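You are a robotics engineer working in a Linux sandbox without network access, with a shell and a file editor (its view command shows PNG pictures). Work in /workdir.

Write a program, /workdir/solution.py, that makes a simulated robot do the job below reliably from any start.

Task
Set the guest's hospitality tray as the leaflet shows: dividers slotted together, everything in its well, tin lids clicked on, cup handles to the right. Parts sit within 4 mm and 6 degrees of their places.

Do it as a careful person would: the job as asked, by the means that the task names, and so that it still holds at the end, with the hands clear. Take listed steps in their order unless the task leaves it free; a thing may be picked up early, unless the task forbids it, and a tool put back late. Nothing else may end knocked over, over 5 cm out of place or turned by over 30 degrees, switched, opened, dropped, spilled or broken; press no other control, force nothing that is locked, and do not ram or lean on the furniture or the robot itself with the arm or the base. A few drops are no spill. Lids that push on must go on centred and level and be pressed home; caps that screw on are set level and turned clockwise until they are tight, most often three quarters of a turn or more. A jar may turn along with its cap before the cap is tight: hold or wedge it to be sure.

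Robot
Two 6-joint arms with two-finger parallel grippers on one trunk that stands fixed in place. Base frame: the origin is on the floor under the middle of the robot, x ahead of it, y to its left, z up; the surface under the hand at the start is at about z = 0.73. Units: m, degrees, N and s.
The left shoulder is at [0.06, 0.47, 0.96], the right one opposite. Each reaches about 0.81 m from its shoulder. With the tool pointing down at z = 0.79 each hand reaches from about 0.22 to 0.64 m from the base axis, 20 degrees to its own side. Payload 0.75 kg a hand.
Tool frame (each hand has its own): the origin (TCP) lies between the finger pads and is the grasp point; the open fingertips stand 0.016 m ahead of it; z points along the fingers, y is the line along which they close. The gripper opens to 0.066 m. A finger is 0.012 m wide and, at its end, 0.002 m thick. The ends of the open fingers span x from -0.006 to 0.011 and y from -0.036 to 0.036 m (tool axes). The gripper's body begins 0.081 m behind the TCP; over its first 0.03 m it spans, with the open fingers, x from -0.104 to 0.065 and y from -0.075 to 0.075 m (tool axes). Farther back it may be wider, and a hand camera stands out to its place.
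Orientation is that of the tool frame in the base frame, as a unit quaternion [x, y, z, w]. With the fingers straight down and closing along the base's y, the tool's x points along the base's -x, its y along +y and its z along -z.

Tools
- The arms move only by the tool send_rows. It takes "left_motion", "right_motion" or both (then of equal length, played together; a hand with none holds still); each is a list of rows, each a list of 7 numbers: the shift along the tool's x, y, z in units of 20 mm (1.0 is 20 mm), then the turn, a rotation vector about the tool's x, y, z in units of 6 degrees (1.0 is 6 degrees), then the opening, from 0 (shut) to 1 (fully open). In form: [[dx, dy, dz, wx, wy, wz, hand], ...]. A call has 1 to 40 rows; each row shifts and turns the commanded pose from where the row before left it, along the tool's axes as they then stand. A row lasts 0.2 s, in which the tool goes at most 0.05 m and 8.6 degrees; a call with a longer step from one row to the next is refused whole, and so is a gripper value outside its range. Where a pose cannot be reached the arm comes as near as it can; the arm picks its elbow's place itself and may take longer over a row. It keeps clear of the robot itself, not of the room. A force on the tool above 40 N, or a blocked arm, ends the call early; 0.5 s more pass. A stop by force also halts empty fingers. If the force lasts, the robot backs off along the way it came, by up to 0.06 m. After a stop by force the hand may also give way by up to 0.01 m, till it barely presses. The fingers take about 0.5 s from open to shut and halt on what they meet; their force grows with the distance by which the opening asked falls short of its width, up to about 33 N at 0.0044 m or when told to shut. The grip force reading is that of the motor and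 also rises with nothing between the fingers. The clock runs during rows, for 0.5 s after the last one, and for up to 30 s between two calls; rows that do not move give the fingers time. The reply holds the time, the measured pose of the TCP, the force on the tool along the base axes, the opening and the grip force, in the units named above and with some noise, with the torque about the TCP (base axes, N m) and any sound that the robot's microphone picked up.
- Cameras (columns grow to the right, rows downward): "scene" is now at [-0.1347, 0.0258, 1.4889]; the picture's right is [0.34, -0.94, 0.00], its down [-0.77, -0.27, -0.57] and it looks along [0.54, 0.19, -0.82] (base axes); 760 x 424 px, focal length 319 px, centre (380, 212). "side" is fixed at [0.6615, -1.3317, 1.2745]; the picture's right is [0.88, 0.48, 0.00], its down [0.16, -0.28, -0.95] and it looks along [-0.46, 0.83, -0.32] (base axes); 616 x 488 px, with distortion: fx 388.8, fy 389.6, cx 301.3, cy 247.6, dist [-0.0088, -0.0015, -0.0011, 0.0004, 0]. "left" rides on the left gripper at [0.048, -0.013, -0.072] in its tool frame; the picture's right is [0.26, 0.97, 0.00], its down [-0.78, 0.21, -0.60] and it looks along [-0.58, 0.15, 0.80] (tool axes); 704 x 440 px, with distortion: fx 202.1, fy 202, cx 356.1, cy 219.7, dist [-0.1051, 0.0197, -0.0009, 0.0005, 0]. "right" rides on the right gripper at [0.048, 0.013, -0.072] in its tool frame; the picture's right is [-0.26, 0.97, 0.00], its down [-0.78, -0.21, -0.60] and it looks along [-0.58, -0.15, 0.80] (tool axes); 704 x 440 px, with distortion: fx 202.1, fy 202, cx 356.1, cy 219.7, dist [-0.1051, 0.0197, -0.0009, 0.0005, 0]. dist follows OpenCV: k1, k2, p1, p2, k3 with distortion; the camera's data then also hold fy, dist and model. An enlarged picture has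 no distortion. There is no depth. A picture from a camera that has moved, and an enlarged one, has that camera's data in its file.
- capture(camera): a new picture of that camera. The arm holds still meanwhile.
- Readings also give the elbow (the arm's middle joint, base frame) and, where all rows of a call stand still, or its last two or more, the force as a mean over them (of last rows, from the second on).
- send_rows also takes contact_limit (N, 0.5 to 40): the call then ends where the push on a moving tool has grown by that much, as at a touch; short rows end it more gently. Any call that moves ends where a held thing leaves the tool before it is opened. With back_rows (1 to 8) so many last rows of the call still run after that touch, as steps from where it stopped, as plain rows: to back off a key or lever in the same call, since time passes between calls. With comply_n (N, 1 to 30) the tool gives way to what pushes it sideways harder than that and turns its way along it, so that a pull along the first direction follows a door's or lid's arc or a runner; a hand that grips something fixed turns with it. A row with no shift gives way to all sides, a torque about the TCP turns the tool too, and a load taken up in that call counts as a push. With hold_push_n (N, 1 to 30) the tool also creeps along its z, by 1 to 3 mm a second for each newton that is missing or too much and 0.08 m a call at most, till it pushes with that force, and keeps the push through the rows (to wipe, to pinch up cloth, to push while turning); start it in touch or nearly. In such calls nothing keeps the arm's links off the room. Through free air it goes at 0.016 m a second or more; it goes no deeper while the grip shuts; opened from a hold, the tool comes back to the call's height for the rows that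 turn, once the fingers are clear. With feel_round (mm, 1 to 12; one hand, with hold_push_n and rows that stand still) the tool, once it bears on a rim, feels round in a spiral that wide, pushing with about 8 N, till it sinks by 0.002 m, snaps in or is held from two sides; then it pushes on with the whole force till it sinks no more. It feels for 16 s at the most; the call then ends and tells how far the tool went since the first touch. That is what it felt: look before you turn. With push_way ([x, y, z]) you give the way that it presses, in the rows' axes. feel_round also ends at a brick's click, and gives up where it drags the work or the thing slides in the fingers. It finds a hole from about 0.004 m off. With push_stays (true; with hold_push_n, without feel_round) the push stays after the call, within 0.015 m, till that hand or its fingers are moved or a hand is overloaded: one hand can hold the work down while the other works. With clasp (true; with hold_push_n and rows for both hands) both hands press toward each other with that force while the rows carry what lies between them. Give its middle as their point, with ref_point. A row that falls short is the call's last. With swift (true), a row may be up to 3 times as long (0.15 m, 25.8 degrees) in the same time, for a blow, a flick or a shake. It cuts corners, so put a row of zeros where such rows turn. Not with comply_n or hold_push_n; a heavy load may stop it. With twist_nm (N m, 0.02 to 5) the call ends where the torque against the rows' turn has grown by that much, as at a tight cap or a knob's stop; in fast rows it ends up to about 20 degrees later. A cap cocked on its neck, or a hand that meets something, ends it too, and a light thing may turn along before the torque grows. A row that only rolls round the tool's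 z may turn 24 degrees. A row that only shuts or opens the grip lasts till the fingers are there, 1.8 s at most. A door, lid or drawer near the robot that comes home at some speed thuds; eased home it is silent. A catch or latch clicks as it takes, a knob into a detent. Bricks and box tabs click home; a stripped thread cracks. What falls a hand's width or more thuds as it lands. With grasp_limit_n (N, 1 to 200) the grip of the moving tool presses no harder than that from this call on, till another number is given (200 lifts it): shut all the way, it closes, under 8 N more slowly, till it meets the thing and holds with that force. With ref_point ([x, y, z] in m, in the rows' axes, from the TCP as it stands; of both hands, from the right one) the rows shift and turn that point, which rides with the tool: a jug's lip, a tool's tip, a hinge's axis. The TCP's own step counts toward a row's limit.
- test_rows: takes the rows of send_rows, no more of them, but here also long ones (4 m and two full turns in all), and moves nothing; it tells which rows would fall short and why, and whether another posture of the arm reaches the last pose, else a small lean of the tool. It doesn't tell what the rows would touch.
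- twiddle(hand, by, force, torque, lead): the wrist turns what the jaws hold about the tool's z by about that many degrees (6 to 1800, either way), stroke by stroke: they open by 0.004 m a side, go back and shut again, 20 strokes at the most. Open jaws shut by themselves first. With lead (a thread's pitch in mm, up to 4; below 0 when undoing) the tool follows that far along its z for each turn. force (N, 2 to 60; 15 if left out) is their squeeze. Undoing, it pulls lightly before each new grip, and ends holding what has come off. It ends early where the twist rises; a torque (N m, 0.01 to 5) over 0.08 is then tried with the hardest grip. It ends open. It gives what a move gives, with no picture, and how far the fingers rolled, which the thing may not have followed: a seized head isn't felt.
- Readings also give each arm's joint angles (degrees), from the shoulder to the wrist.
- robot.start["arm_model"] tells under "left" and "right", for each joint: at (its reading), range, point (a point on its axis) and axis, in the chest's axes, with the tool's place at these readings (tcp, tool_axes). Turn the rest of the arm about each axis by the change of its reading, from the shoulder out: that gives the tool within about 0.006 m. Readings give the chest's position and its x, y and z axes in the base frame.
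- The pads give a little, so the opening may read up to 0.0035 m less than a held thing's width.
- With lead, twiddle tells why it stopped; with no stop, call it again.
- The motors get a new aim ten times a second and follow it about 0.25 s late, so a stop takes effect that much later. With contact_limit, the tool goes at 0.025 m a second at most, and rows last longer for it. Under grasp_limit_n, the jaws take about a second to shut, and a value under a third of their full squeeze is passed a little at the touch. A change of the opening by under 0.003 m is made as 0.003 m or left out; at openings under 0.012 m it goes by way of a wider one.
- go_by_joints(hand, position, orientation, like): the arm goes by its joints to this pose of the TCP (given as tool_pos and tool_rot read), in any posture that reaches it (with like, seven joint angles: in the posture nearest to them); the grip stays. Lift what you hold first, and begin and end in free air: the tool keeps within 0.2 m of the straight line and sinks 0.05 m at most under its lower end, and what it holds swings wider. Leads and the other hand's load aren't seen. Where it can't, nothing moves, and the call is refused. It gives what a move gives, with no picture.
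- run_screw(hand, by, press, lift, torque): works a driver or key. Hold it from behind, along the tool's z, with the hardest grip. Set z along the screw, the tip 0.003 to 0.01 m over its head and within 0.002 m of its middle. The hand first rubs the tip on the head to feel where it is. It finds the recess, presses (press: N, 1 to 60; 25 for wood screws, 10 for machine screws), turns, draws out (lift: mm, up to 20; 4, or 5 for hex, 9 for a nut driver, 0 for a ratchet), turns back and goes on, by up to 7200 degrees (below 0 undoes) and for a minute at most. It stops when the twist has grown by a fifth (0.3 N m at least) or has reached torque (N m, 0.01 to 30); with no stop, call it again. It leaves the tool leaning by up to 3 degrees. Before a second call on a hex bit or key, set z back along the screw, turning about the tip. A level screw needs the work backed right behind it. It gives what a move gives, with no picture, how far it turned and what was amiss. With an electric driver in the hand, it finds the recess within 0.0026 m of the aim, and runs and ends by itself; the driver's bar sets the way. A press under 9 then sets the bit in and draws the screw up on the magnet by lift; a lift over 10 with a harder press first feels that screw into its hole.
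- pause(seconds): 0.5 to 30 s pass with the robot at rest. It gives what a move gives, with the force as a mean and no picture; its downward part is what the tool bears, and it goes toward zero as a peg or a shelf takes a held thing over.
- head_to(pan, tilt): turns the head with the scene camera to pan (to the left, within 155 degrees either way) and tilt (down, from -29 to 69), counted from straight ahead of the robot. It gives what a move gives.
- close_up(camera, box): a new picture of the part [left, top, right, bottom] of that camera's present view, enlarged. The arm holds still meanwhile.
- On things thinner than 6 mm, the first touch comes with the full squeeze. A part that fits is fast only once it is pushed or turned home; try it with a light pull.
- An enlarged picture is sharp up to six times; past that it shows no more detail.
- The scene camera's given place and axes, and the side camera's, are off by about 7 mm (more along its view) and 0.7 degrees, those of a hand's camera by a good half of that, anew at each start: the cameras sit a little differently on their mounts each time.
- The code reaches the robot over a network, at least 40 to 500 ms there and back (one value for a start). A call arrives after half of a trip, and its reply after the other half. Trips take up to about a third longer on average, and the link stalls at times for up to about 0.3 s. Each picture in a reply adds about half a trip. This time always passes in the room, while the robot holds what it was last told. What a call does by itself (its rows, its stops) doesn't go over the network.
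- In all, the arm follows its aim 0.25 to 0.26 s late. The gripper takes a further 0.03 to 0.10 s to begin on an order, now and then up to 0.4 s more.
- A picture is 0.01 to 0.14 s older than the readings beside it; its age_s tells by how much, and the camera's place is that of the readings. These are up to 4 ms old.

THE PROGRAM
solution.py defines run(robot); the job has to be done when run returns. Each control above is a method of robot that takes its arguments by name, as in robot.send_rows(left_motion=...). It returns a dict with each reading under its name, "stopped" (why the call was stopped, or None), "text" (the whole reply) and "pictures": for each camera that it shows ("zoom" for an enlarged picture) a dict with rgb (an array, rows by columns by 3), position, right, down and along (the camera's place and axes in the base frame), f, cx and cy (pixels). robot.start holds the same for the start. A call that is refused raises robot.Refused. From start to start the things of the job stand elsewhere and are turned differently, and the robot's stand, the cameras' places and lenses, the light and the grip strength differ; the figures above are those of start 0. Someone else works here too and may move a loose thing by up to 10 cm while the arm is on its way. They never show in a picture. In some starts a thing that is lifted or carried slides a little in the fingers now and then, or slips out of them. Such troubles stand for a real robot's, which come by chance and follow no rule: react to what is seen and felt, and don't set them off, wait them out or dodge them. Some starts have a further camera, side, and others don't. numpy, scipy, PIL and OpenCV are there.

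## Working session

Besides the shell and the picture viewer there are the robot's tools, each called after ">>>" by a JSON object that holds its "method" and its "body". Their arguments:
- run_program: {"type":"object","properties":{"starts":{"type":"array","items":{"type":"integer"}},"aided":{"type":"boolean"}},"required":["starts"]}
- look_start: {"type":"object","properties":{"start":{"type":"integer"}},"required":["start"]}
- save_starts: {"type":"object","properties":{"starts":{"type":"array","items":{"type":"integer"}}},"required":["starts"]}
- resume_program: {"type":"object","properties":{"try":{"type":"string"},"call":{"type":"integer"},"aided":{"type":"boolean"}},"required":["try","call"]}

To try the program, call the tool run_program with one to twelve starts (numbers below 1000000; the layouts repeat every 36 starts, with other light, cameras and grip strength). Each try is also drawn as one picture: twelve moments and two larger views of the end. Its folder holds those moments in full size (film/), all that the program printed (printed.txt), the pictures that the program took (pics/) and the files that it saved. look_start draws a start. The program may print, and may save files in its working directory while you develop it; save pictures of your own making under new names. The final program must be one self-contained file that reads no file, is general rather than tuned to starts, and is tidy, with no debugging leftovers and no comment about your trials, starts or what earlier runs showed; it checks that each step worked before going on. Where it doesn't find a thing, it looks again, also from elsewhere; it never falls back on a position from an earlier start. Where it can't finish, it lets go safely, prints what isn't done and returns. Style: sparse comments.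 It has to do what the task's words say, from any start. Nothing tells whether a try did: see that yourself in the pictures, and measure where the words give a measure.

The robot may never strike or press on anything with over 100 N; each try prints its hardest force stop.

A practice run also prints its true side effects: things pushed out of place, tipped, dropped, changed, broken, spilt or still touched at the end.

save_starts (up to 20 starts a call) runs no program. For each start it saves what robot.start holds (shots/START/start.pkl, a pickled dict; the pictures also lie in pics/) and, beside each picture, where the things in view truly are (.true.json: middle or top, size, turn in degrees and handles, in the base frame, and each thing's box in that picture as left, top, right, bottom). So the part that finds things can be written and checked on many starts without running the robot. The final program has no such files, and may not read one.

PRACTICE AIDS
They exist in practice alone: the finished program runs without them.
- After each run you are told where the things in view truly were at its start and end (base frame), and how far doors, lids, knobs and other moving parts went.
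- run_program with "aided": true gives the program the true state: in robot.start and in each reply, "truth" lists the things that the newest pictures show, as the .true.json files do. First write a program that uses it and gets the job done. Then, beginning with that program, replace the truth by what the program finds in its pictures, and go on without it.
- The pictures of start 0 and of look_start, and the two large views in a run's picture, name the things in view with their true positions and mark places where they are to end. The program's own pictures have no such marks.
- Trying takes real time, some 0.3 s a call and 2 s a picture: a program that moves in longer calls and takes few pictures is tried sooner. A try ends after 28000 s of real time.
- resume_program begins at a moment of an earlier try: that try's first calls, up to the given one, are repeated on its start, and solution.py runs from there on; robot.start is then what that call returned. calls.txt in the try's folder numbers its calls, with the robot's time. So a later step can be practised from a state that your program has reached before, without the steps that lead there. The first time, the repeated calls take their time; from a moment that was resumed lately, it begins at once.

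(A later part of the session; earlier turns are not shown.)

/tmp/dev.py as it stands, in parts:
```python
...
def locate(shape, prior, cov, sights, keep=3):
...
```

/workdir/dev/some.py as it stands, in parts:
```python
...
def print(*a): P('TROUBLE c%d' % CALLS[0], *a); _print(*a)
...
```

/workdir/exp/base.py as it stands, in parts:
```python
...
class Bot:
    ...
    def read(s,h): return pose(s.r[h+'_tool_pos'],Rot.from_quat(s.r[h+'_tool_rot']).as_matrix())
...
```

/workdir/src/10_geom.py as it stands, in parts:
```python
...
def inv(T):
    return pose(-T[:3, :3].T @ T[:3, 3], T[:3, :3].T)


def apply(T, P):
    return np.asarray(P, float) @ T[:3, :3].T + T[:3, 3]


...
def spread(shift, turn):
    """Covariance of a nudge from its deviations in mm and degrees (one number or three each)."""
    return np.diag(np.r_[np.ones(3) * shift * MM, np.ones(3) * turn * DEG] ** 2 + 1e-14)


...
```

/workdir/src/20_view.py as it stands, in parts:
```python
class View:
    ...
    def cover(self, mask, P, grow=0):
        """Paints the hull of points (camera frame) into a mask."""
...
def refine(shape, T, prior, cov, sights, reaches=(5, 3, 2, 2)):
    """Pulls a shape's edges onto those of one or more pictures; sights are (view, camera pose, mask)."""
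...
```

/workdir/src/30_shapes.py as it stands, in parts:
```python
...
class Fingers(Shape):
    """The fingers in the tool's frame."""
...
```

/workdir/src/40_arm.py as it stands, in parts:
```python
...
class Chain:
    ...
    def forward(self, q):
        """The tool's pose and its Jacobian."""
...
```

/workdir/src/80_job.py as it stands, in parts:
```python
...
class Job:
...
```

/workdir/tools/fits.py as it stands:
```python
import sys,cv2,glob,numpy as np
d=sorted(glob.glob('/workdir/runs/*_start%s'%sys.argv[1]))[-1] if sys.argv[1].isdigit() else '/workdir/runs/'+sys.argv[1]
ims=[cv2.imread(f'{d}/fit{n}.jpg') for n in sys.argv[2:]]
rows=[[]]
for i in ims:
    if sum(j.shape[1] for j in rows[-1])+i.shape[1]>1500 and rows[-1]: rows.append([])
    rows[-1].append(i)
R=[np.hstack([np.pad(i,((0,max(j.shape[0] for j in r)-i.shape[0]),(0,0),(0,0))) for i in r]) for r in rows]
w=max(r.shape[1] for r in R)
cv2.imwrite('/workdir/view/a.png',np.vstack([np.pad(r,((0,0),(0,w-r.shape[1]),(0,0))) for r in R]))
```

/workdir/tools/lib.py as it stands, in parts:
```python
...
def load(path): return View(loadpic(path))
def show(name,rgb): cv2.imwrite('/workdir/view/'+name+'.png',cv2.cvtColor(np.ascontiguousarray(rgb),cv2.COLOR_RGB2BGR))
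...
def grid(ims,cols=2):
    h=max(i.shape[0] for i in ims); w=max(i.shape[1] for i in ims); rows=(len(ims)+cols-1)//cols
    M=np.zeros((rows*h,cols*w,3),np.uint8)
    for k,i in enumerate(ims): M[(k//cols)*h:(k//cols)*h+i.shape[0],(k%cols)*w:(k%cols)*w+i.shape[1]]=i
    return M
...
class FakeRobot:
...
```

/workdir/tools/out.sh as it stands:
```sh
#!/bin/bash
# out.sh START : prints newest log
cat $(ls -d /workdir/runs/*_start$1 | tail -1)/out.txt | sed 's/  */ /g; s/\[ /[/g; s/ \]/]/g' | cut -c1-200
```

>>> {"method": "run_program", "body": {"starts": [0,2,3,4]}}

```text
start 0: the program ran to its end; ended at 2086 s after 2151 calls; force stops 0; side effects: none; picture: runs/030_start0/film.png
truly, at the start (base frame, m): hospitality tray middle [0.397, 0.123, 0.743], turned -88.0 degrees; long divider middle [0.549, 0.072, 0.751], turned -90.0 degrees; short divider middle [0.374, -0.099, 0.751], turned 2.0 degrees; strong coffee capsule middle [0.376, -0.175, 0.744], turned -10.0 degrees; strong coffee capsule middle [0.597, -0.127, 0.744], turned 77.0 degrees; mild coffee capsule middle [0.393, -0.325, 0.744], turned 140.0 degrees; mild coffee capsule middle [0.3, -0.175, 0.744], turned -131.0 degrees; milk portion middle [0.296, -0.261, 0.743], turned 46.0 degrees; milk portion middle [0.671, -0.296, 0.743], turned -144.0 degrees; green tea tin middle [0.481, -0.345, 0.76], turned 2.0 degrees; breakfast tea tin middle [0.522, -0.18, 0.76], turned -91.0 degrees; sugar bowl middle [0.752, 0.483, 0.753], turned -11.0 degrees; sugar bowl lid middle [0.467, 0.484, 0.744], turned -96.0 degrees; saucer middle [0.361, 0.416, 0.74], turned -95.0 degrees; coffee cup middle [0.546, 0.368, 0.758], turned 7.0 degrees; saucer middle [0.342, 0.577, 0.74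], turned 46.0 degrees
truly, at the end (base frame, m): hospitality tray middle [0.397, 0.123, 0.743], turned -88.0 degrees; long divider middle [0.411, 0.123, 0.755], turned -88.0 degrees; short divider middle [0.374, -0.099, 0.751], turned 2.0 degrees; strong coffee capsule middle [0.377, 0.016, 0.759], turned 12.0 degrees; strong coffee capsule middle [0.378, -0.026, 0.759], turned 99.0 degrees; mild coffee capsule middle [0.323, 0.015, 0.759], turned -178.0 degrees; mild coffee capsule middle [0.325, -0.027, 0.759], turned -129.0 degrees; milk portion middle [0.388, 0.169, 0.751], turned -151.0 degrees; milk portion middle [0.313, 0.167, 0.751], turned -92.0 degrees; green tea tin middle [0.457, 0.139, 0.768], turned 154.0 degrees; breakfast tea tin middle [0.457, 0.077, 0.768], turned -47.0 degrees; sugar bowl middle [0.46, -0.003, 0.761], turned 10.0 degrees; sugar bowl lid middle [0.461, -0.004, 0.791], turned -144.0 degrees; saucer middle [0.349, 0.237, 0.748], turned 157.0 degrees; coffee cup middle [0.359, 0.091, 0.773], turned -58.0 degrees; saucer middle [0.353, 0.099, 0.748], turned -57.0 degrees
t divider is not to be seen.
Looking again: the slot of the short divider is not to be seen.
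Looking again: the slot of the short divider is not to be seen.
Looking again: the slot of the short divider is not to be seen.
Looking again: the slot of the short divider is not to be seen.
Looking again: the bottle has been moved.
Looking again: the bottle has been moved.
Looking again: the bottle has been moved.
Looking again: the bottle has been moved.
Looking again: the bottle has been moved.
Looking again: the bottle has been moved.
Looking again: the cup has been moved.
Looking again: the bottle has been moved.
Looking again: the bottle has been moved.
Looking again: the cup has been moved.
Looking again: no cup is to be seen.
Looking again: no cup is to be seen.
Looking again: no cup is to be seen.
Looking again: no cup is to be seen.
Looking again: no cup is to be seen.
Looking again: no cup is to be seen.
Looking again: no cup is to be seen.
Looking again: no cup is to be seen.
Looking again: the short divider is out of reach.
Looking again: the slot of the short divider is not to be seen.
Looking again: the short divider is out of reach.
Looking again: the slot of the short divider is not to be seen.
Looking again: the short divider is out of reach.
Looking again: the short divider is out of reach.
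Looking again: the short divider is out of reach.
Looking again: the short divider is out of reach.
Looking again: no cup is to be seen.
Looking again: no cup is to be seen.
Looking again: no cup is to be seen.
Looking again: no cup is to be seen.
Looking again: no cup is to be seen.
Looking again: no cup is to be seen.
Looking again: no cup is to be seen.
Looking again: no cup is to be seen.
Looking again: the short divider is out of reach.
Looking again: the slot of the short divider is not to be seen.
Looking again: the slot of the short divider is not to be seen.
Looking again: the short divider is out of reach.
Looking again: the slot of the short divider is not to be seen.
Looking again: the slot of the short divider is not to be seen.
Looking again: the short divider is out of reach.
Looking again: the short divider is out of reach.
Looking again: no cup is to be seen.
Looking again: no cup is to be seen.
Looking again: no cup is to be seen.
Looking again: no cup is to be seen.
Looking again: no cup is to be seen.
Looking again: no cup is to be seen.
Looking again: no cup is to be seen.
Looking again: no cup is to be seen.
Not done: short divider, cup

start 2: the program ran to its end; ended at 2678 s after 2780 calls; force stops 0; side effects: none; picture: runs/030_start2/film.png
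truly, at the start (base frame, m): hospitality tray middle [0.385, 0.016, 0.743], turned 95.0 degrees; long divider middle [0.578, 0.011, 0.751], turned -89.0 degrees; short divider middle [0.411, -0.208, 0.751], turned -2.0 degrees; strong coffee capsule middle [0.286, -0.276, 0.744], turned 117.0 degrees; strong coffee capsule middle [0.706, -0.25, 0.744], turned 98.0 degrees; mild coffee capsule middle [0.607, -0.265, 0.744], turned 56.0 degrees; mild coffee capsule middle [0.403, -0.267, 0.744], turned 24.0 degrees; milk portion middle [0.304, -0.348, 0.743], turned 27.0 degrees; milk portion middle [0.366, -0.334, 0.743], turned 3.0 degrees; green tea tin middle [0.538, -0.423, 0.76], turned -68.0 degrees; breakfast tea tin middle [0.532, -0.327, 0.76], turned 75.0 degrees; sugar bowl middle [0.619, 0.478, 0.753], turned 124.0 degrees; sugar bowl lid middle [0.456, 0.461, 0.744], turned -148.0 degrees; saucer middle [0.35, 0.296, 0.74], turned -89.0 degrees; coffee cup middle [0.483, 0.262, 0.758], turned 10.0 degrees; saucer middle [0.341, 0.465, 0.74], turned -89.0 degrees
truly, at the end (base frame, m): hospitality tray middle [0.385, 0.016, 0.743], turned 95.0 degrees; long divider middle [0.371, 0.015, 0.755], turned 95.0 degrees; short divider middle [0.379, 0.098, 0.755], turned -176.0 degrees; strong coffee capsule middle [0.398, 0.167, 0.759], turned -109.0 degrees; strong coffee capsule middle [0.401, 0.124, 0.759], turned 151.0 degrees; mild coffee capsule middle [0.452, 0.171, 0.759], turned 90.0 degrees; mild coffee capsule middle [0.455, 0.129, 0.759], turned -161.0 degrees; milk portion middle [0.472, -0.023, 0.751], turned -68.0 degrees; milk portion middle [0.397, -0.029, 0.751], turned -13.0 degrees; green tea tin middle [0.328, -0.001, 0.768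], turned -25.0 degrees; breakfast tea tin middle [0.322, 0.059, 0.768], turned 117.0 degrees; sugar bowl middle [0.316, 0.139, 0.761], turned 97.0 degrees; sugar bowl lid middle [0.316, 0.139, 0.791], turned 166.0 degrees; saucer middle [0.439, -0.097, 0.748], turned -74.0 degrees; coffee cup middle [0.427, 0.052, 0.773], turned 95.0 degrees; saucer middle [0.428, 0.043, 0.748], turned -75.0 degrees
Looking again: the strong capsule has been moved.
Looking again: the strong capsule has been moved.
Looking again: the strong capsule has been moved.
Looking again: the bottle has been moved.
Looking again: the bottle has been moved.
Looking again: the bottle has been moved.
Looking again: the strong capsule cannot be put down as it is held.
Looking again: the strong capsule cannot be put down as it is held.
Looking again: the strong capsule cannot be put down as it is held.
Looking again: the strong capsule cannot be put down as it is held.
Looking again: the mild capsule cannot be put down as it is held.
Looking again: the mild capsule cannot be put down as it is held.
Looking again: the mild capsule cannot be put down as it is held.
Looking again: the mild capsule cannot be put down as it is held.
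Looking again: the green tin has been moved.
Looking again: the bottle has been moved.
Looking again: the bottle has been moved.
Looking again: the bottle has been moved.
Looking again: the bottle has been moved.
Looking again: the bottle has been moved.
Looking again: the bottle has been moved.
Looking again: the sugar lid has been moved.
Looking again: the bottle has been moved.
Looking again: the bottle has been moved.
Looking again: the bottle has been moved.
Looking again: the bottle has been moved.
Looking again: the bottle has been moved.
Looking again: the left arm has no free way.
Looking again: the left arm has no free way.
Looking again: the left arm has no free way.
Looking again: the left arm has no free way.
Looking again: the left arm has no free way.
Looking again: the left arm has no free way.
Looking again: the left arm has no free way.
Looking again: the left arm has no free way.
Looking again: the left arm has no free way.
Looking again: the left arm has no free way.
Looking again: the left arm has no free way.
Looking again: the left arm has no free way.
Looking again: the left arm has no free way.
Looking again: the left arm has no free way.
Looking again: the left arm has no free way.
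Looking again: the left arm has no free way.
Looking again: the left arm has no free way.
Looking again: the left arm has no free way.
Looking again: the left arm has no free way.
Looking again: the left arm has no free way.
Looking again: the left arm has no free way.
Looking again: the left arm has no free way.
Looking again: the left arm has no free way.
Looking again: the left arm has no free way.
Not done: bottle

start 3: the program ran to its end; ended at 1933 s after 1779 calls; force stops 0; side effects: welcome lid1 on the floor; picture: runs/030_start3/film.png
truly, at the start (base frame, m): hospitality tray middle [0.482, 0.066, 0.743], turned -88.0 degrees; long divider middle [0.64, 0.07, 0.751], turned -89.0 degrees; short divider middle [0.447, -0.153, 0.751], turned 2.0 degrees; strong coffee capsule middle [0.328, -0.075, 0.744], turned -155.0 degrees; strong coffee capsule middle [0.592, -0.406, 0.744], turned -34.0 degrees; mild coffee capsule middle [0.36, -0.24, 0.744], turned 51.0 degrees; mild coffee capsule middle [0.463, -0.223, 0.744], turned 94.0 degrees; milk portion middle [0.659, -0.382, 0.743], turned -153.0 degrees; milk portion middle [0.337, -0.354, 0.743], turned 0.0 degrees; green tea tin middle [0.655, -0.298, 0.76], turned -114.0 degrees; breakfast tea tin middle [0.63, -0.168, 0.76], turned -104.0 degrees; sugar bowl middle [0.726, 0.49, 0.753], turned -117.0 degrees; sugar bowl lid middle [0.605, 0.499, 0.744], turned -160.0 degrees; saucer middle [0.408, 0.369, 0.74], turned -94.0 degrees; coffee cup middle [0.524, 0.299, 0.758], turned 7.0 degrees; saucer middle [0.431, 0.534, 0.74], turned 107.0 degrees
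truly, at the end (base frame, m): hospitality tray middle [0.483, 0.066, 0.743], turned -88.0 degrees; long divider middle [0.497, 0.067, 0.755], turned -88.0 degrees; short divider middle [0.486, -0.016, 0.755], turned 2.0 degrees; strong coffee capsule middle [0.464, -0.04, 0.759], turned -134.0 degrees; strong coffee capsule middle [0.463, -0.085, 0.759], turned 7.0 degrees; mild coffee capsule middle [0.411, -0.085, 0.759], turned 63.0 degrees; mild coffee capsule middle [0.409, -0.043, 0.759], turned 136.0 degrees; milk portion middle [0.473, 0.111, 0.751], turned -71.0 degrees; milk portion middle [0.399, 0.11, 0.751], turned 145.0 degrees; green tea tin middle [0.542, 0.082, 0.768], turned -21.0 degrees; breakfast tea tin middle [0.544, 0.021, 0.768], turned -82.0 degrees; sugar bowl middle [0.165, -0.064, 0.073], turned -126.0 degrees; sugar bowl lid middle [0.605, 0.499, 0.744], turned -160.0 degrees; saucer middle [0.433, 0.181, 0.748], turned 48.0 degrees; coffee cup middle [0.44, 0.029, 0.773], turned -88.0 degrees; saucer middle [0.439, 0.04, 0.748], turned -114.0 degrees
e bottle has been moved.
Looking again: the bottle has been moved.
Looking again: the bottle has been moved.
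Looking again: the cup has been moved.
Looking again: the cup has been moved.
Looking again: the cup has been moved.
Looking again: the milk is not where it was.
Looking again: the sugar bowl is not where it was.
Looking again: no sugar bowl is to be seen.
Looking again: no sugar bowl is to be seen.
Looking again: no sugar bowl is to be seen.
Looking again: no sugar bowl is to be seen.
Looking again: no sugar bowl is to be seen.
Looking again: no sugar bowl is to be seen.
Looking again: no sugar bowl is to be seen.
Looking again: the green lid is not where it was.
Looking again: no green lid is to be seen.
Looking again: no green lid is to be seen.
Looking again: no green lid is to be seen.
Looking again: no green lid is to be seen.
Looking again: no green lid is to be seen.
Looking again: no green lid is to be seen.
Looking again: no green lid is to be seen.
Looking again: the bottle has been moved.
Looking again: the bottle has been moved.
Looking again: no sugar bowl is to be seen.
Looking again: no sugar bowl is to be seen.
Looking again: no sugar bowl is to be seen.
Looking again: no sugar bowl is to be seen.
Looking again: no sugar bowl is to be seen.
Looking again: no sugar bowl is to be seen.
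Looking again: no sugar bowl is to be seen.
Looking again: no sugar bowl is to be seen.
Looking again: no green lid is to be seen.
Looking again: no green lid is to be seen.
Looking again: no green lid is to be seen.
Looking again: no green lid is to be seen.
Looking again: no green lid is to be seen.
Looking again: no green lid is to be seen.
Looking again: no green lid is to be seen.
Looking again: no green lid is to be seen.
Looking again: no sugar bowl is to be seen.
Looking again: no sugar bowl is to be seen.
Looking again: no sugar bowl is to be seen.
Looking again: no sugar bowl is to be seen.
Looking again: no sugar bowl is to be seen.
Looking again: no sugar bowl is to be seen.
Looking again: no sugar bowl is to be seen.
Looking again: no sugar bowl is to be seen.
Looking again: no green lid is to be seen.
Looking again: no green lid is to be seen.
Looking again: no green lid is to be seen.
Looking again: no green lid is to be seen.
Looking again: no green lid is to be seen.
Looking again: no green lid is to be seen.
Looking again: no green lid is to be seen.
Looking again: no green lid is to be seen.
Not done: sugar bowl, green lid, sugar lid

start 4: the program ran to its end; ended at 1601 s after 1656 calls; force stops 0; side effects: none; picture: runs/030_start4/film.png
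truly, at the start (base frame, m): hospitality tray middle [0.418, -0.076, 0.743], turned -89.0 degrees; long divider middle [0.594, -0.087, 0.751], turned -92.0 degrees; short divider middle [0.409, -0.292, 0.751], turned -1.0 degrees; strong coffee capsule middle [0.506, -0.517, 0.744], turned 43.0 degrees; strong coffee capsule middle [0.608, -0.305, 0.744], turned 171.0 degrees; mild coffee capsule middle [0.362, -0.555, 0.744], turned 20.0 degrees; mild coffee capsule middle [0.309, -0.384, 0.744], turned 93.0 degrees; milk portion middle [0.403, -0.46, 0.743], turned -5.0 degrees; milk portion middle [0.706, -0.365, 0.743], turned 58.0 degrees; green tea tin middle [0.669, -0.443, 0.76], turned -164.0 degrees; breakfast tea tin middle [0.527, -0.351, 0.76], turned -89.0 degrees; sugar bowl middle [0.579, 0.259, 0.753], turned 8.0 degrees; sugar bowl lid middle [0.593, 0.399, 0.744], turned -140.0 degrees; saucer middle [0.331, 0.235, 0.74], turned -90.0 degrees; coffee cup middle [0.455, 0.157, 0.758], turned 9.0 degrees; saucer middle [0.339, 0.397, 0.74], turned 29.0 degrees
truly, at the end (base frame, m): hospitality tray middle [0.418, -0.076, 0.743], turned -89.0 degrees; long divider middle [0.432, -0.076, 0.755], turned -89.0 degrees; short divider middle [0.42, -0.158, 0.755], turned 1.0 degrees; strong coffee capsule middle [0.397, -0.183, 0.759], turned 124.0 degrees; strong coffee capsule middle [0.397, -0.223, 0.759], turned -119.0 degrees; mild coffee capsule middle [0.342, -0.183, 0.759], turned 100.0 degrees; mild coffee capsule middle [0.343, -0.226, 0.759], turned 124.0 degrees; milk portion middle [0.409, -0.03, 0.751], turned -5.0 degrees; milk portion middle [0.335, -0.03, 0.751], turned 79.0 degrees; green tea tin middle [0.477, -0.062, 0.768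], turned -124.0 degrees; breakfast tea tin middle [0.478, -0.124, 0.768], turned -37.0 degrees; sugar bowl middle [0.48, -0.203, 0.761], turned -22.0 degrees; sugar bowl lid middle [0.48, -0.203, 0.791], turned 150.0 degrees; saucer middle [0.373, 0.04, 0.748], turned -116.0 degrees; coffee cup middle [0.373, 0.03, 0.773], turned -89.0 degrees; saucer middle [0.373, -0.101, 0.748], turned 71.0 degrees
Looking again: the bottle has been moved.
Looking again: the bottle has been moved.
Looking again: the bottle has been moved.
Looking again: the bottle has been moved.
Looking again: the bottle has been moved.
Looking again: the bottle has been moved.
Looking again: the bottle has been moved.
Looking again: the bottle has been moved.
Looking again: the bottle has been moved.
Looking again: the bottle has been moved.
Looking again: the bottle has been moved.
Looking again: the bottle has been moved.
The tray is set.
```

```bash
cd /workdir && sed -i 's/def print(\*a): P(\(.TROUBLE c%d. % CALLS\[0\]\), \*a); _print(\*a)/def print(*a):\n    P(\1, *a)\n    if not a[0].startswith("Looking"): _print(*a)/' dev/common.py && grep -n -A2 "^def print" dev/common.py; tools/out.sh 4 | grep "PLACED\|TROUBLE\|END\|!!\|Error\|check" | cut -c1-110 | head -90
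```

```text
 check c41 bottle f202 m0.10 n30 [0.36 0.06 0. -0. 0.02 0.]
 check c42 bottle f627 m0.16 n61 [0.72 0.12 0.08 -0. 0.02 0.]
 check c67 bottle f202 m0.00 n31 [0. 0. 0. 0. -0. 0.]
 check c68 bottle f627 m0.08 n62 [5.1 0.83 -0.04 -0.02 0.13 0.01]
 check c94 bottle f202 m0.24 n88 [-0.61 -0.01 1.31 0. -0.02 0.]
 check c95 bottle f546 m0.50 n218 [-4.5 7.45 2.89 -0.21 -0.02 -0.47]
 check c95 bottle f202 m0.00 n31 [0.12 0.02 0. -0. 0.01 0.]
 check c96 bottle f627 m0.10 n62 [2.54 0.43 -0.08 -0.01 0.06 0.01]
 MISPLACED c160 long divider [0.68 -0.29 -4.25 -0.] tilt 1.1 t 188
 PLACED c209 long divider [-0.06 0.45 -2.14 -0.01] tilt 0.4 t 229
 PLACED c281 short divider [-0.01 0.41 -1.4 0.03] tilt 1.0 t 290
 check c285 strong capsule f202 m0.42 n24 [-0.12 -0.16 -0.07 -0. -0.01 0.]
 check c286 strong capsule f675 m0.56 n93 [0.41 -1.36 -0.72 -0.02 -0.09 0.03]
 PLACED c328 strong capsule [-0.53 0.71 -0.6 170.01] tilt 0.0 t 331
 check c337 milk f202 m0.38 n120 [0.61 0.58 0.08 -0.01 0. 0.]
 check c338 milk f758 m0.96 n450 [2.05 0.02 4.26 0.09 -0.22 -0.1]
 PLACED c381 strong capsule [-1.67 1.02 0.12 160.05] tilt 0.1 t 377
 PLACED c428 mild capsule [-0.63 0.45 -0.63 169.79] tilt 0.1 t 418
 check c434 milk f202 m0.42 n62 [0.6 0.46 0.67 -0. -0. 0.]
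 check c435 milk f654 m0.84 n164 [-0. 2.1 0. -0.01 -0.08 -0.02]
 check c435 bottle f202 m0.09 n32 [-0.09 0.04 -0.04 0. -0. 0.]
 check c436 bottle f623 m0.13 n161 [-0.05 -1.01 -1.98 0.03 -0.02 0.06]
 check c450 long divider f1280 m0.87 n358 [0.61 -0.32 0.22 -0.03 0.01 0.2]
 check c450 short divider f1280 m0.77 n264 [1.01 -0.1 0.11 0.01 0.12 0.02]
 check c450 strong capsule f1280 m0.92 n144 [0.74 -0.21 0.18 -0.01 -0.02 -0.]
 check c450 strong capsule f1280 m0.91 n146 [-0.14 -0.1 0.02 -0.02 -0.03 0.]
 check c450 mild capsule f1280 m0.93 n151 [0.51 -0.15 0.14 -0.01 -0.02 0.02]
 check c455 bottle f202 m0.17 n30 [0.05 -0.03 -0. 0. -0. 0.]
 check c456 bottle f618 m0.16 n152 [-0.62 -0.6 -2.15 0.01 -0.04 0.02]
 check c470 long divider f1280 m0.87 n358 [0.6 -0.28 0.23 -0.03 0.01 0.19]
 check c470 short divider f1280 m0.75 n264 [1.34 -0.1 0.16 0. 0.16 0.01]
 check c470 strong capsule f1280 m0.92 n144 [0.76 -0.22 0.18 -0.01 -0.02 -0.]
 check c470 strong capsule f1280 m0.92 n146 [-0.13 -0.11 0.02 -0.02 -0.03 0.]
 check c470 mild capsule f1280 m0.93 n151 [0.52 -0.15 0.14 -0.01 -0.02 0.02]
 check c476 bottle f202 m0.06 n33 [-0.03 0.03 0.01 -0. -0. -0.]
 check c477 bottle f623 m0.15 n148 [-3.32 2.13 -0.04 -0.01 -0.03 -0.03]
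 check c491 long divider f1280 m0.87 n358 [0.6 -0.25 0.23 -0.03 0.01 0.19]
 check c491 short divider f1280 m0.75 n264 [1.16 -0.1 0.14 0.01 0.13 0.02]
 check c491 strong capsule f1280 m0.92 n144 [0.76 -0.22 0.18 -0.01 -0.02 -0.]
 check c491 strong capsule f1280 m0.91 n146 [-0.13 -0.11 0.02 -0.02 -0.03 0.]
 check c491 mild capsule f1280 m0.93 n151 [0.52 -0.15 0.14 -0.01 -0.02 0.02]
 PLACED c535 mild capsule [-0.61 0.83 0.13 119.96] tilt 0.1 t 518
 PLACED c591 milk [0.01 -0.42 -0.19 90.15] tilt 0.1 t 566
 PLACED c642 milk [-0.83 0.68 -0.14 110.61] tilt 0.1 t 616
 PLACED c701 green tin [-0.08 0.84 -0.4 129.79] tilt 0.2 t 670
 PLACED c756 red tin [-0.78 0.5 -0.9 140.42] tilt 0.0 t 718
 check c775 bottle f202 m0.36 n84 [-0.74 -0.78 0.05 0. -0.02 0.]
 check c776 bottle f575 m0.85 n247 [-4.41 -2.29 -0.04 -0.05 0.07 -0.07]
 check c782 cup f202 m0.36 n28 [0.23 -1.02 0.35 0.03 -0.02 -0.22]
 check c783 cup f665 m0.48 n153 [0.71 -1.24 -1.1 -0.11 0.1 -2.8]
 check c783 bottle f202 m0.10 n39 [0.19 -0.03 -0.08 0. 0. 0.]
 check c784 bottle f264 m0.17 n127 [5.47 3.49 -0.81 -0.1 0.15 -0.13]
 check c799 long divider f1280 m0.87 n358 [0.63 -0.29 0.22 -0.02 0.01 0.2]
 check c799 short divider f1280 m0.78 n245 [1.56 -0.09 0.21 0.02 0.14 0.02]
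 check c799 strong capsule f1280 m0.92 n144 [0.75 -0.23 0.18 -0.01 -0.02 -0.]
 check c799 strong capsule f1280 m0.91 n146 [-0.13 -0.12 0.02 -0.02 -0.02 0.]
 check c799 mild capsule f1280 m0.93 n151 [0.52 -0.16 0.14 -0.01 -0.02 0.02]
 check c799 mild capsule f1280 m0.95 n149 [-0.19 -0.22 0.03 -0.01 -0.04 0.02]
 check c799 milk f1280 m0.93 n146 [0.62 -0.06 0.11 0. 0.02 -0.]
 check c799 milk f1280 m0.90 n154 [0.28 0.06 0.03 0. 0.01 0.01]
 check c799 green tin f1280 m0.93 n192 [0.22 -0.03 -0.08 0.02 0.1 0.07]
 check c799 red tin f1280 m0.92 n192 [0.66 -0.34 0.07 0.01 0.1 -0.03]
 check c808 bottle f202 m0.17 n46 [0.22 -0.08 0.1 0.01 -0. 0.]
 check c809 bottle f263 m0.27 n66 [2.84 0.84 -0. -0. 0.08 0.05]
 check c824 long divider f1280 m0.87 n358 [0.62 -0.28 0.23 -0.02 0.01 0.19]
 check c824 short divider f1280 m0.76 n245 [1.51 -0.08 0.2 0.02 0.13 0.02]
 check c824 strong capsule f1280 m0.92 n144 [0.75 -0.22 0.18 -0.01 -0.02 -0.]
 check c824 strong capsule f1280 m0.91 n146 [-0.14 -0.13 0.02 -0.02 -0.02 0.]
 check c824 mild capsule f1280 m0.93 n151 [0.51 -0.15 0.14 -0.01 -0.02 0.02]
 check c824 mild capsule f1280 m0.95 n149 [-0.2 -0.22 0.03 -0.01 -0.03 0.02]
 check c824 milk f1280 m0.92 n146 [0.62 -0.05 0.11 0. 0.02 0.]
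 check c824 milk f1280 m0.87 n154 [0.19 0.01 0.01 0. 0.01 0.01]
 check c824 green tin f1280 m0.94 n192 [0.22 -0.05 -0.08 0.02 0.1 0.08]
 check c824 red tin f1280 m0.92 n192 [0.65 -0.36 0.07 0. 0.1 -0.03]
 check c828 bottle f202 m0.41 n87 [-0.8 -0.61 0.04 0.01 -0.01 0.]
 check c829 bottle f576 m0.84 n257 [-4.23 -2.56 0.2 -0.04 0.08 -0.07]
 check c835 bottle f202 m0.22 n41 [0. -0.44 -0.17 0.02 -0.03 0.]
 check c836 bottle f263 m0.25 n67 [3.3 0.51 -0.65 0.05 0.06 0.12]
 check c851 long divider f1280 m0.87 n358 [0.6 -0.26 0.24 -0.03 0.01 0.19]
 check c851 short divider f1280 m0.78 n245 [1.67 -0.08 0.22 0.02 0.15 0.02]
 check c851 strong capsule f1280 m0.92 n144 [0.75 -0.22 0.18 -0.01 -0.02 -0.]
 check c851 strong capsule f1280 m0.91 n146 [-0.14 -0.12 0.01 -0.02 -0.02 0.]
 check c851 mild capsule f1280 m0.93 n151 [0.51 -0.15 0.14 -0.01 -0.02 0.02]
 check c851 mild capsule f1280 m0.94 n149 [-0.2 -0.22 0.03 -0.01 -0.03 0.02]
 check c851 milk f1280 m0.92 n146 [0.62 -0.05 0.11 0. 0.02 -0.]
 check c851 milk f1280 m0.90 n154 [0.25 0.03 0.02 0. 0.01 0.]
 check c851 green tin f1280 m0.93 n192 [0.21 -0.05 -0.08 0.03 0.1 0.08]
 check c851 red tin f1280 m0.91 n192 [0.65 -0.32 0.07 -0. 0.1 -0.03]
 PLACED c900 sugar bowl [1.01 0.58 -0.31 69.68] tilt 0.1 t 873
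 PLACED c948 sugar bowl [-0.56 0.74 -0.53 59.6] tilt 0.1 t 926
```

View /workdir/runs/030_start4/film.png

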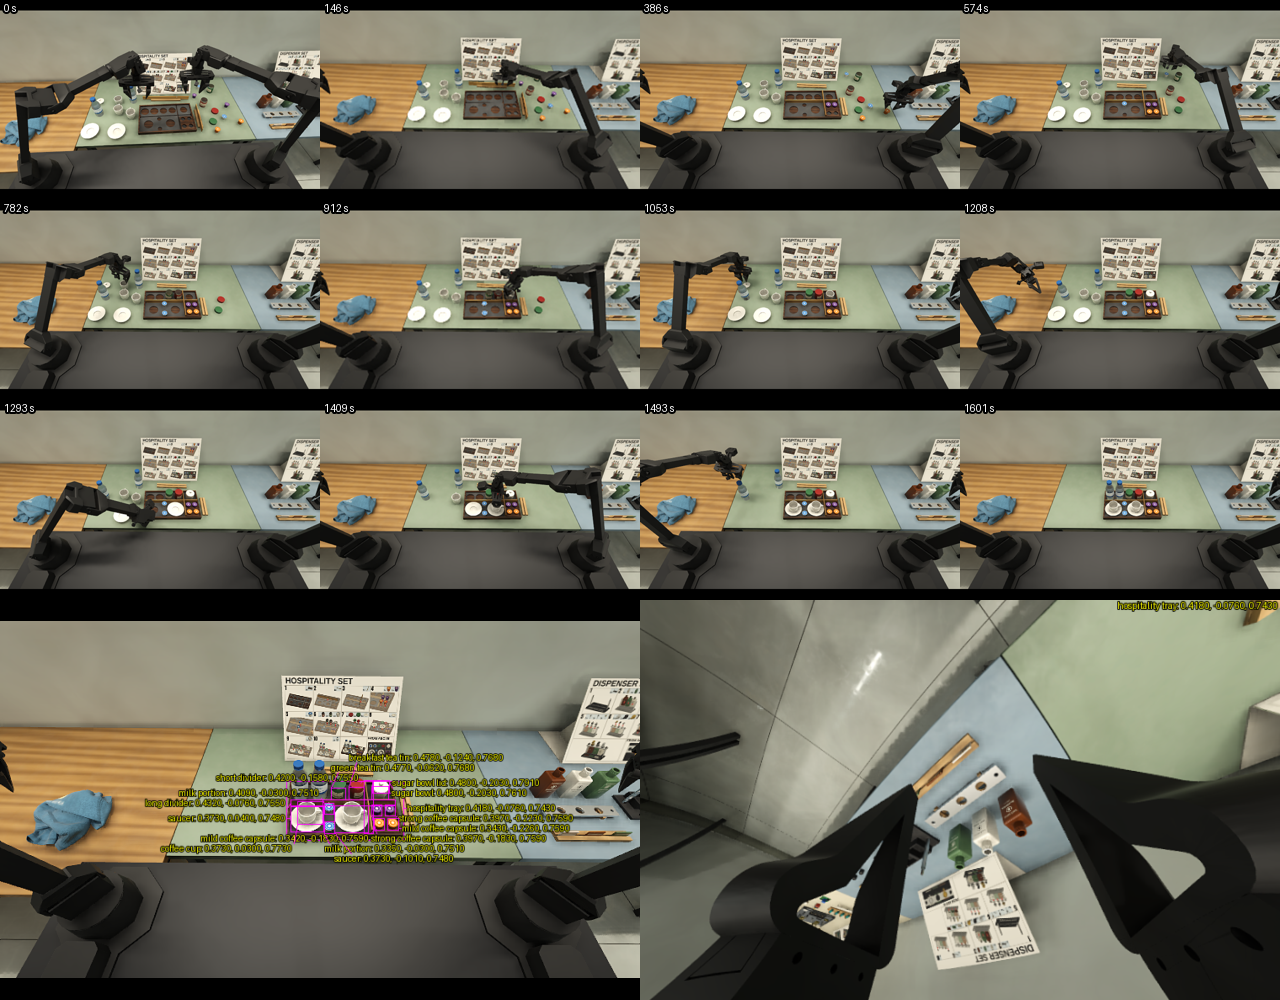

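```bash
cd /workdir && tools/out.sh 4 | grep -B1 "check c\(42\|436\|784\|809\|836\) " | grep fit; python tools/fits.py 030_start4 $(tools/out.sh 4 | grep -B1 "check c\(42\|436\|784\|809\|836\) " | grep -o "fit[0-9]*" | tr -d 'fit')
```

```text
 fit29 c42 bottle m0.16 n10 d [0.72 0.12 0.08 -0. 0.02 0.] sd [0.94 2.95 0.57]
 fit168 c436 bottle m0.13 n21 d [-0.05 -1.01 -1.98 0.03 -0.02 0.06] sd [1.58 2.27 0.4]
 fit241 c784 bottle m0.17 n22 d [5.47 3.49 -0.81 -0.1 0.15 -0.13] sd [1.2 1.38 0.12]
 fit245 c809 bottle m0.27 n18 d [2.84 0.84 -0. -0. 0.08 0.05] sd [1.5 2.03 0.15]
 fit250 c836 bottle m0.25 n17 d [3.3 0.51 -0.65 0.05 0.06 0.12] sd [1.14 1.76 0.12]
```

View /workdir/view/a.png

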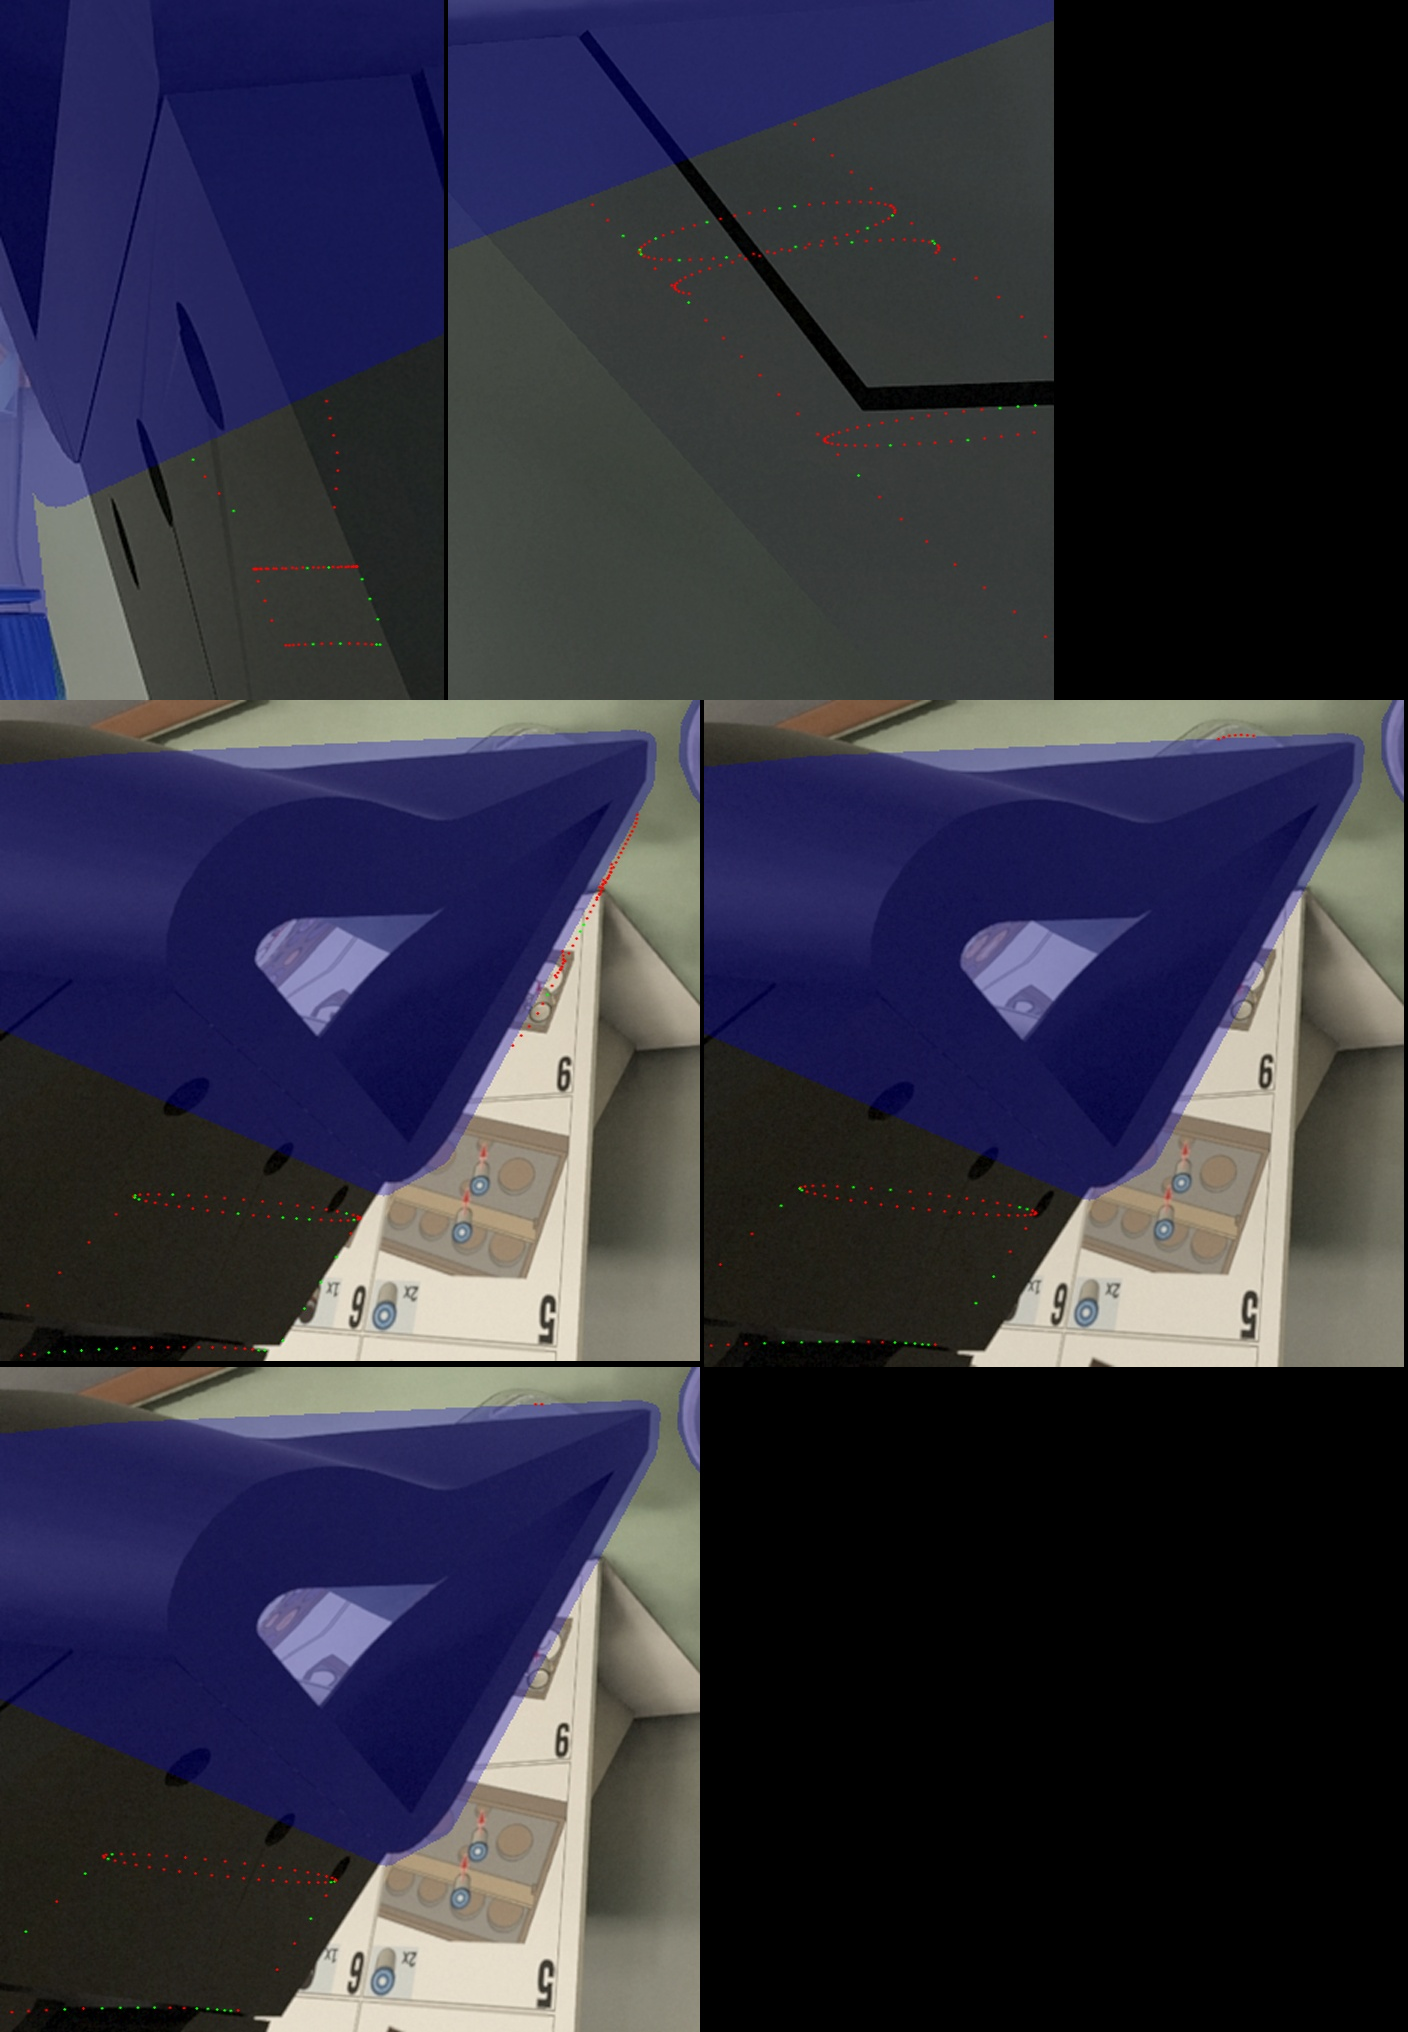

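```bash
cd /workdir && cat > exp/mask.py <<'E'
exec(open('/workdir/tools/lib.py').read())
import re
d='/workdir/runs/030_start4'
calls=open(d+'/calls.txt').read().split('\n')
print(calls[:3])
E
python exp/mask.py; ls runs/030_start4/pics | grep -c png; ls runs/030_start4/pics | grep "right.png" | head -60 | tr '\n' ' '; cat runs/030_start4/pics/$(ls runs/030_start4/pics | grep "right.json" | sed -n 5p); du -sh runs; df -h . | tail -1
```

```text
['1 1.1 s send_rows', '2 1.9 s go_by_joints', '3 2.9 s go_by_joints']
512
000_right.png 030_right.png 033_right.png 037_right.png 041_right.png 048_right.png 070_right.png 078_right.png 1010_right.png 101_right.png 1021_right.png 1039_right.png 1057_right.png 1063_right.png 1079_right.png 1085_right.png 109_right.png 1100_right.png 1116_right.png 1186_right.png 1207_right.png 1242_right.png 1246_right.png 1258_right.png 1264_right.png 132_right.png 1484_right.png 1501_right.png 1506_right.png 1516_right.png 1522_right.png 154_right.png 160_right.png 174_right.png 180_right.png 205_right.png 210_right.png 226_right.png 233_right.png 238_right.png 244_right.png 249_right.png 269_right.png 276_right.png 303_right.png 309_right.png 314_right.png 319_right.png 337_right.png 342_right.png 351_right.png 357_right.png 363_right.png 368_right.png 391_right.png 395_right.png 406_right.png 412_right.png 419_right.png 424_right.png {"position": [0.496, -0.1381, 0.8347], "right": [0.2974, 0.9534, 0.0519], "down": [0.5736, -0.2219, 0.7885], "along": [0.7633, -0.2047, -0.6128], "f": 202.1, "cx": 356.1, "cy": 219.7, "fy": 202.0, "dist": [-0.1051, 0.0197, -0.0009, 0.0005, 0], "model": "radial", "age_s": 0.098}3.8G	runs
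/dev/vda        252G  5.5G   76G   7% /
```

```bash
cd /workdir && cat > exp/mask.py <<'E'
exec(open('/workdir/tools/lib.py').read())
d='/workdir/runs/030_start4/pics/'
job=Job(FakeRobot(4))
ims=[]
for name,ns in (('right',['030','109','337','1484']),('left',sys.argv[1:])):
    arm=[a for a in job.link.arms if a.name==name][0]
    v0=load(d+'000_%s.png'%name); told=inv(arm.chain.forward(arm.q)[0])@v0.told
    fit=locate(Fingers(0.0659),np.eye(4),spread(np.array([3.5,3.5,5]),0.35),[(v0,told,None)],keep=5); mount=inv(fit.T)@told
    for n in ns:
        v=load(d+n+'_%s.png'%name)
        w=max(np.arange(0,0.067,0.001),key=lambda w:refine(Fingers(w),np.eye(4),np.eye(4),spread(.1,.01),[(v,mount,None)],(2,)).match)
        for hull in Fingers(w).hulls: v.cover(v.blind,apply(inv(mount),hull),v.f[0]/50)
        im=(255*(v.rgb/255.)**0.5).astype(np.uint8)
        cs,_=cv2.findContours(v.blind,cv2.RETR_LIST,cv2.CHAIN_APPROX_NONE); cv2.drawContours(im,cs,-1,(255,0,0),1)
        print(n,w); ims.append(im)
show('a',grid(ims))
E
ls runs/030_start4/pics | grep "left.png" | tr '\n' ' ' | cut -c1-600; python exp/mask.py $(ls runs/030_start4/pics | grep "left.png" | sed -n '5p;9p' | cut -d_ -f1)
```

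```text
000_left.png 1125_left.png 1132_left.png 1154_left.png 1160_left.png 1172_left.png 1178_left.png 1271_left.png 1278_left.png 1298_left.png 1301_left.png 1328_left.png 1333_left.png 1339_left.png 1359_left.png 1364_left.png 1387_left.png 1390_left.png 1413_left.png 1418_left.png 1423_left.png 1444_left.png 1453_left.png 1470_left.png 1476_left.png 1530_left.png 1535_left.png 1553_left.png 1557_left.png 1564_left.png 1570_left.png 1576_left.png 1595_left.png 1604_left.png 1623_left.png 1630_left.png 1637_left.png 1658_left.png 1666_left.png 1678_left.png 1684_left.png 801_left.png 805_left.png 8
030 0.066
109 0.017
337 0.029
1484 0.066
1160 0.014
1278 0.017
```

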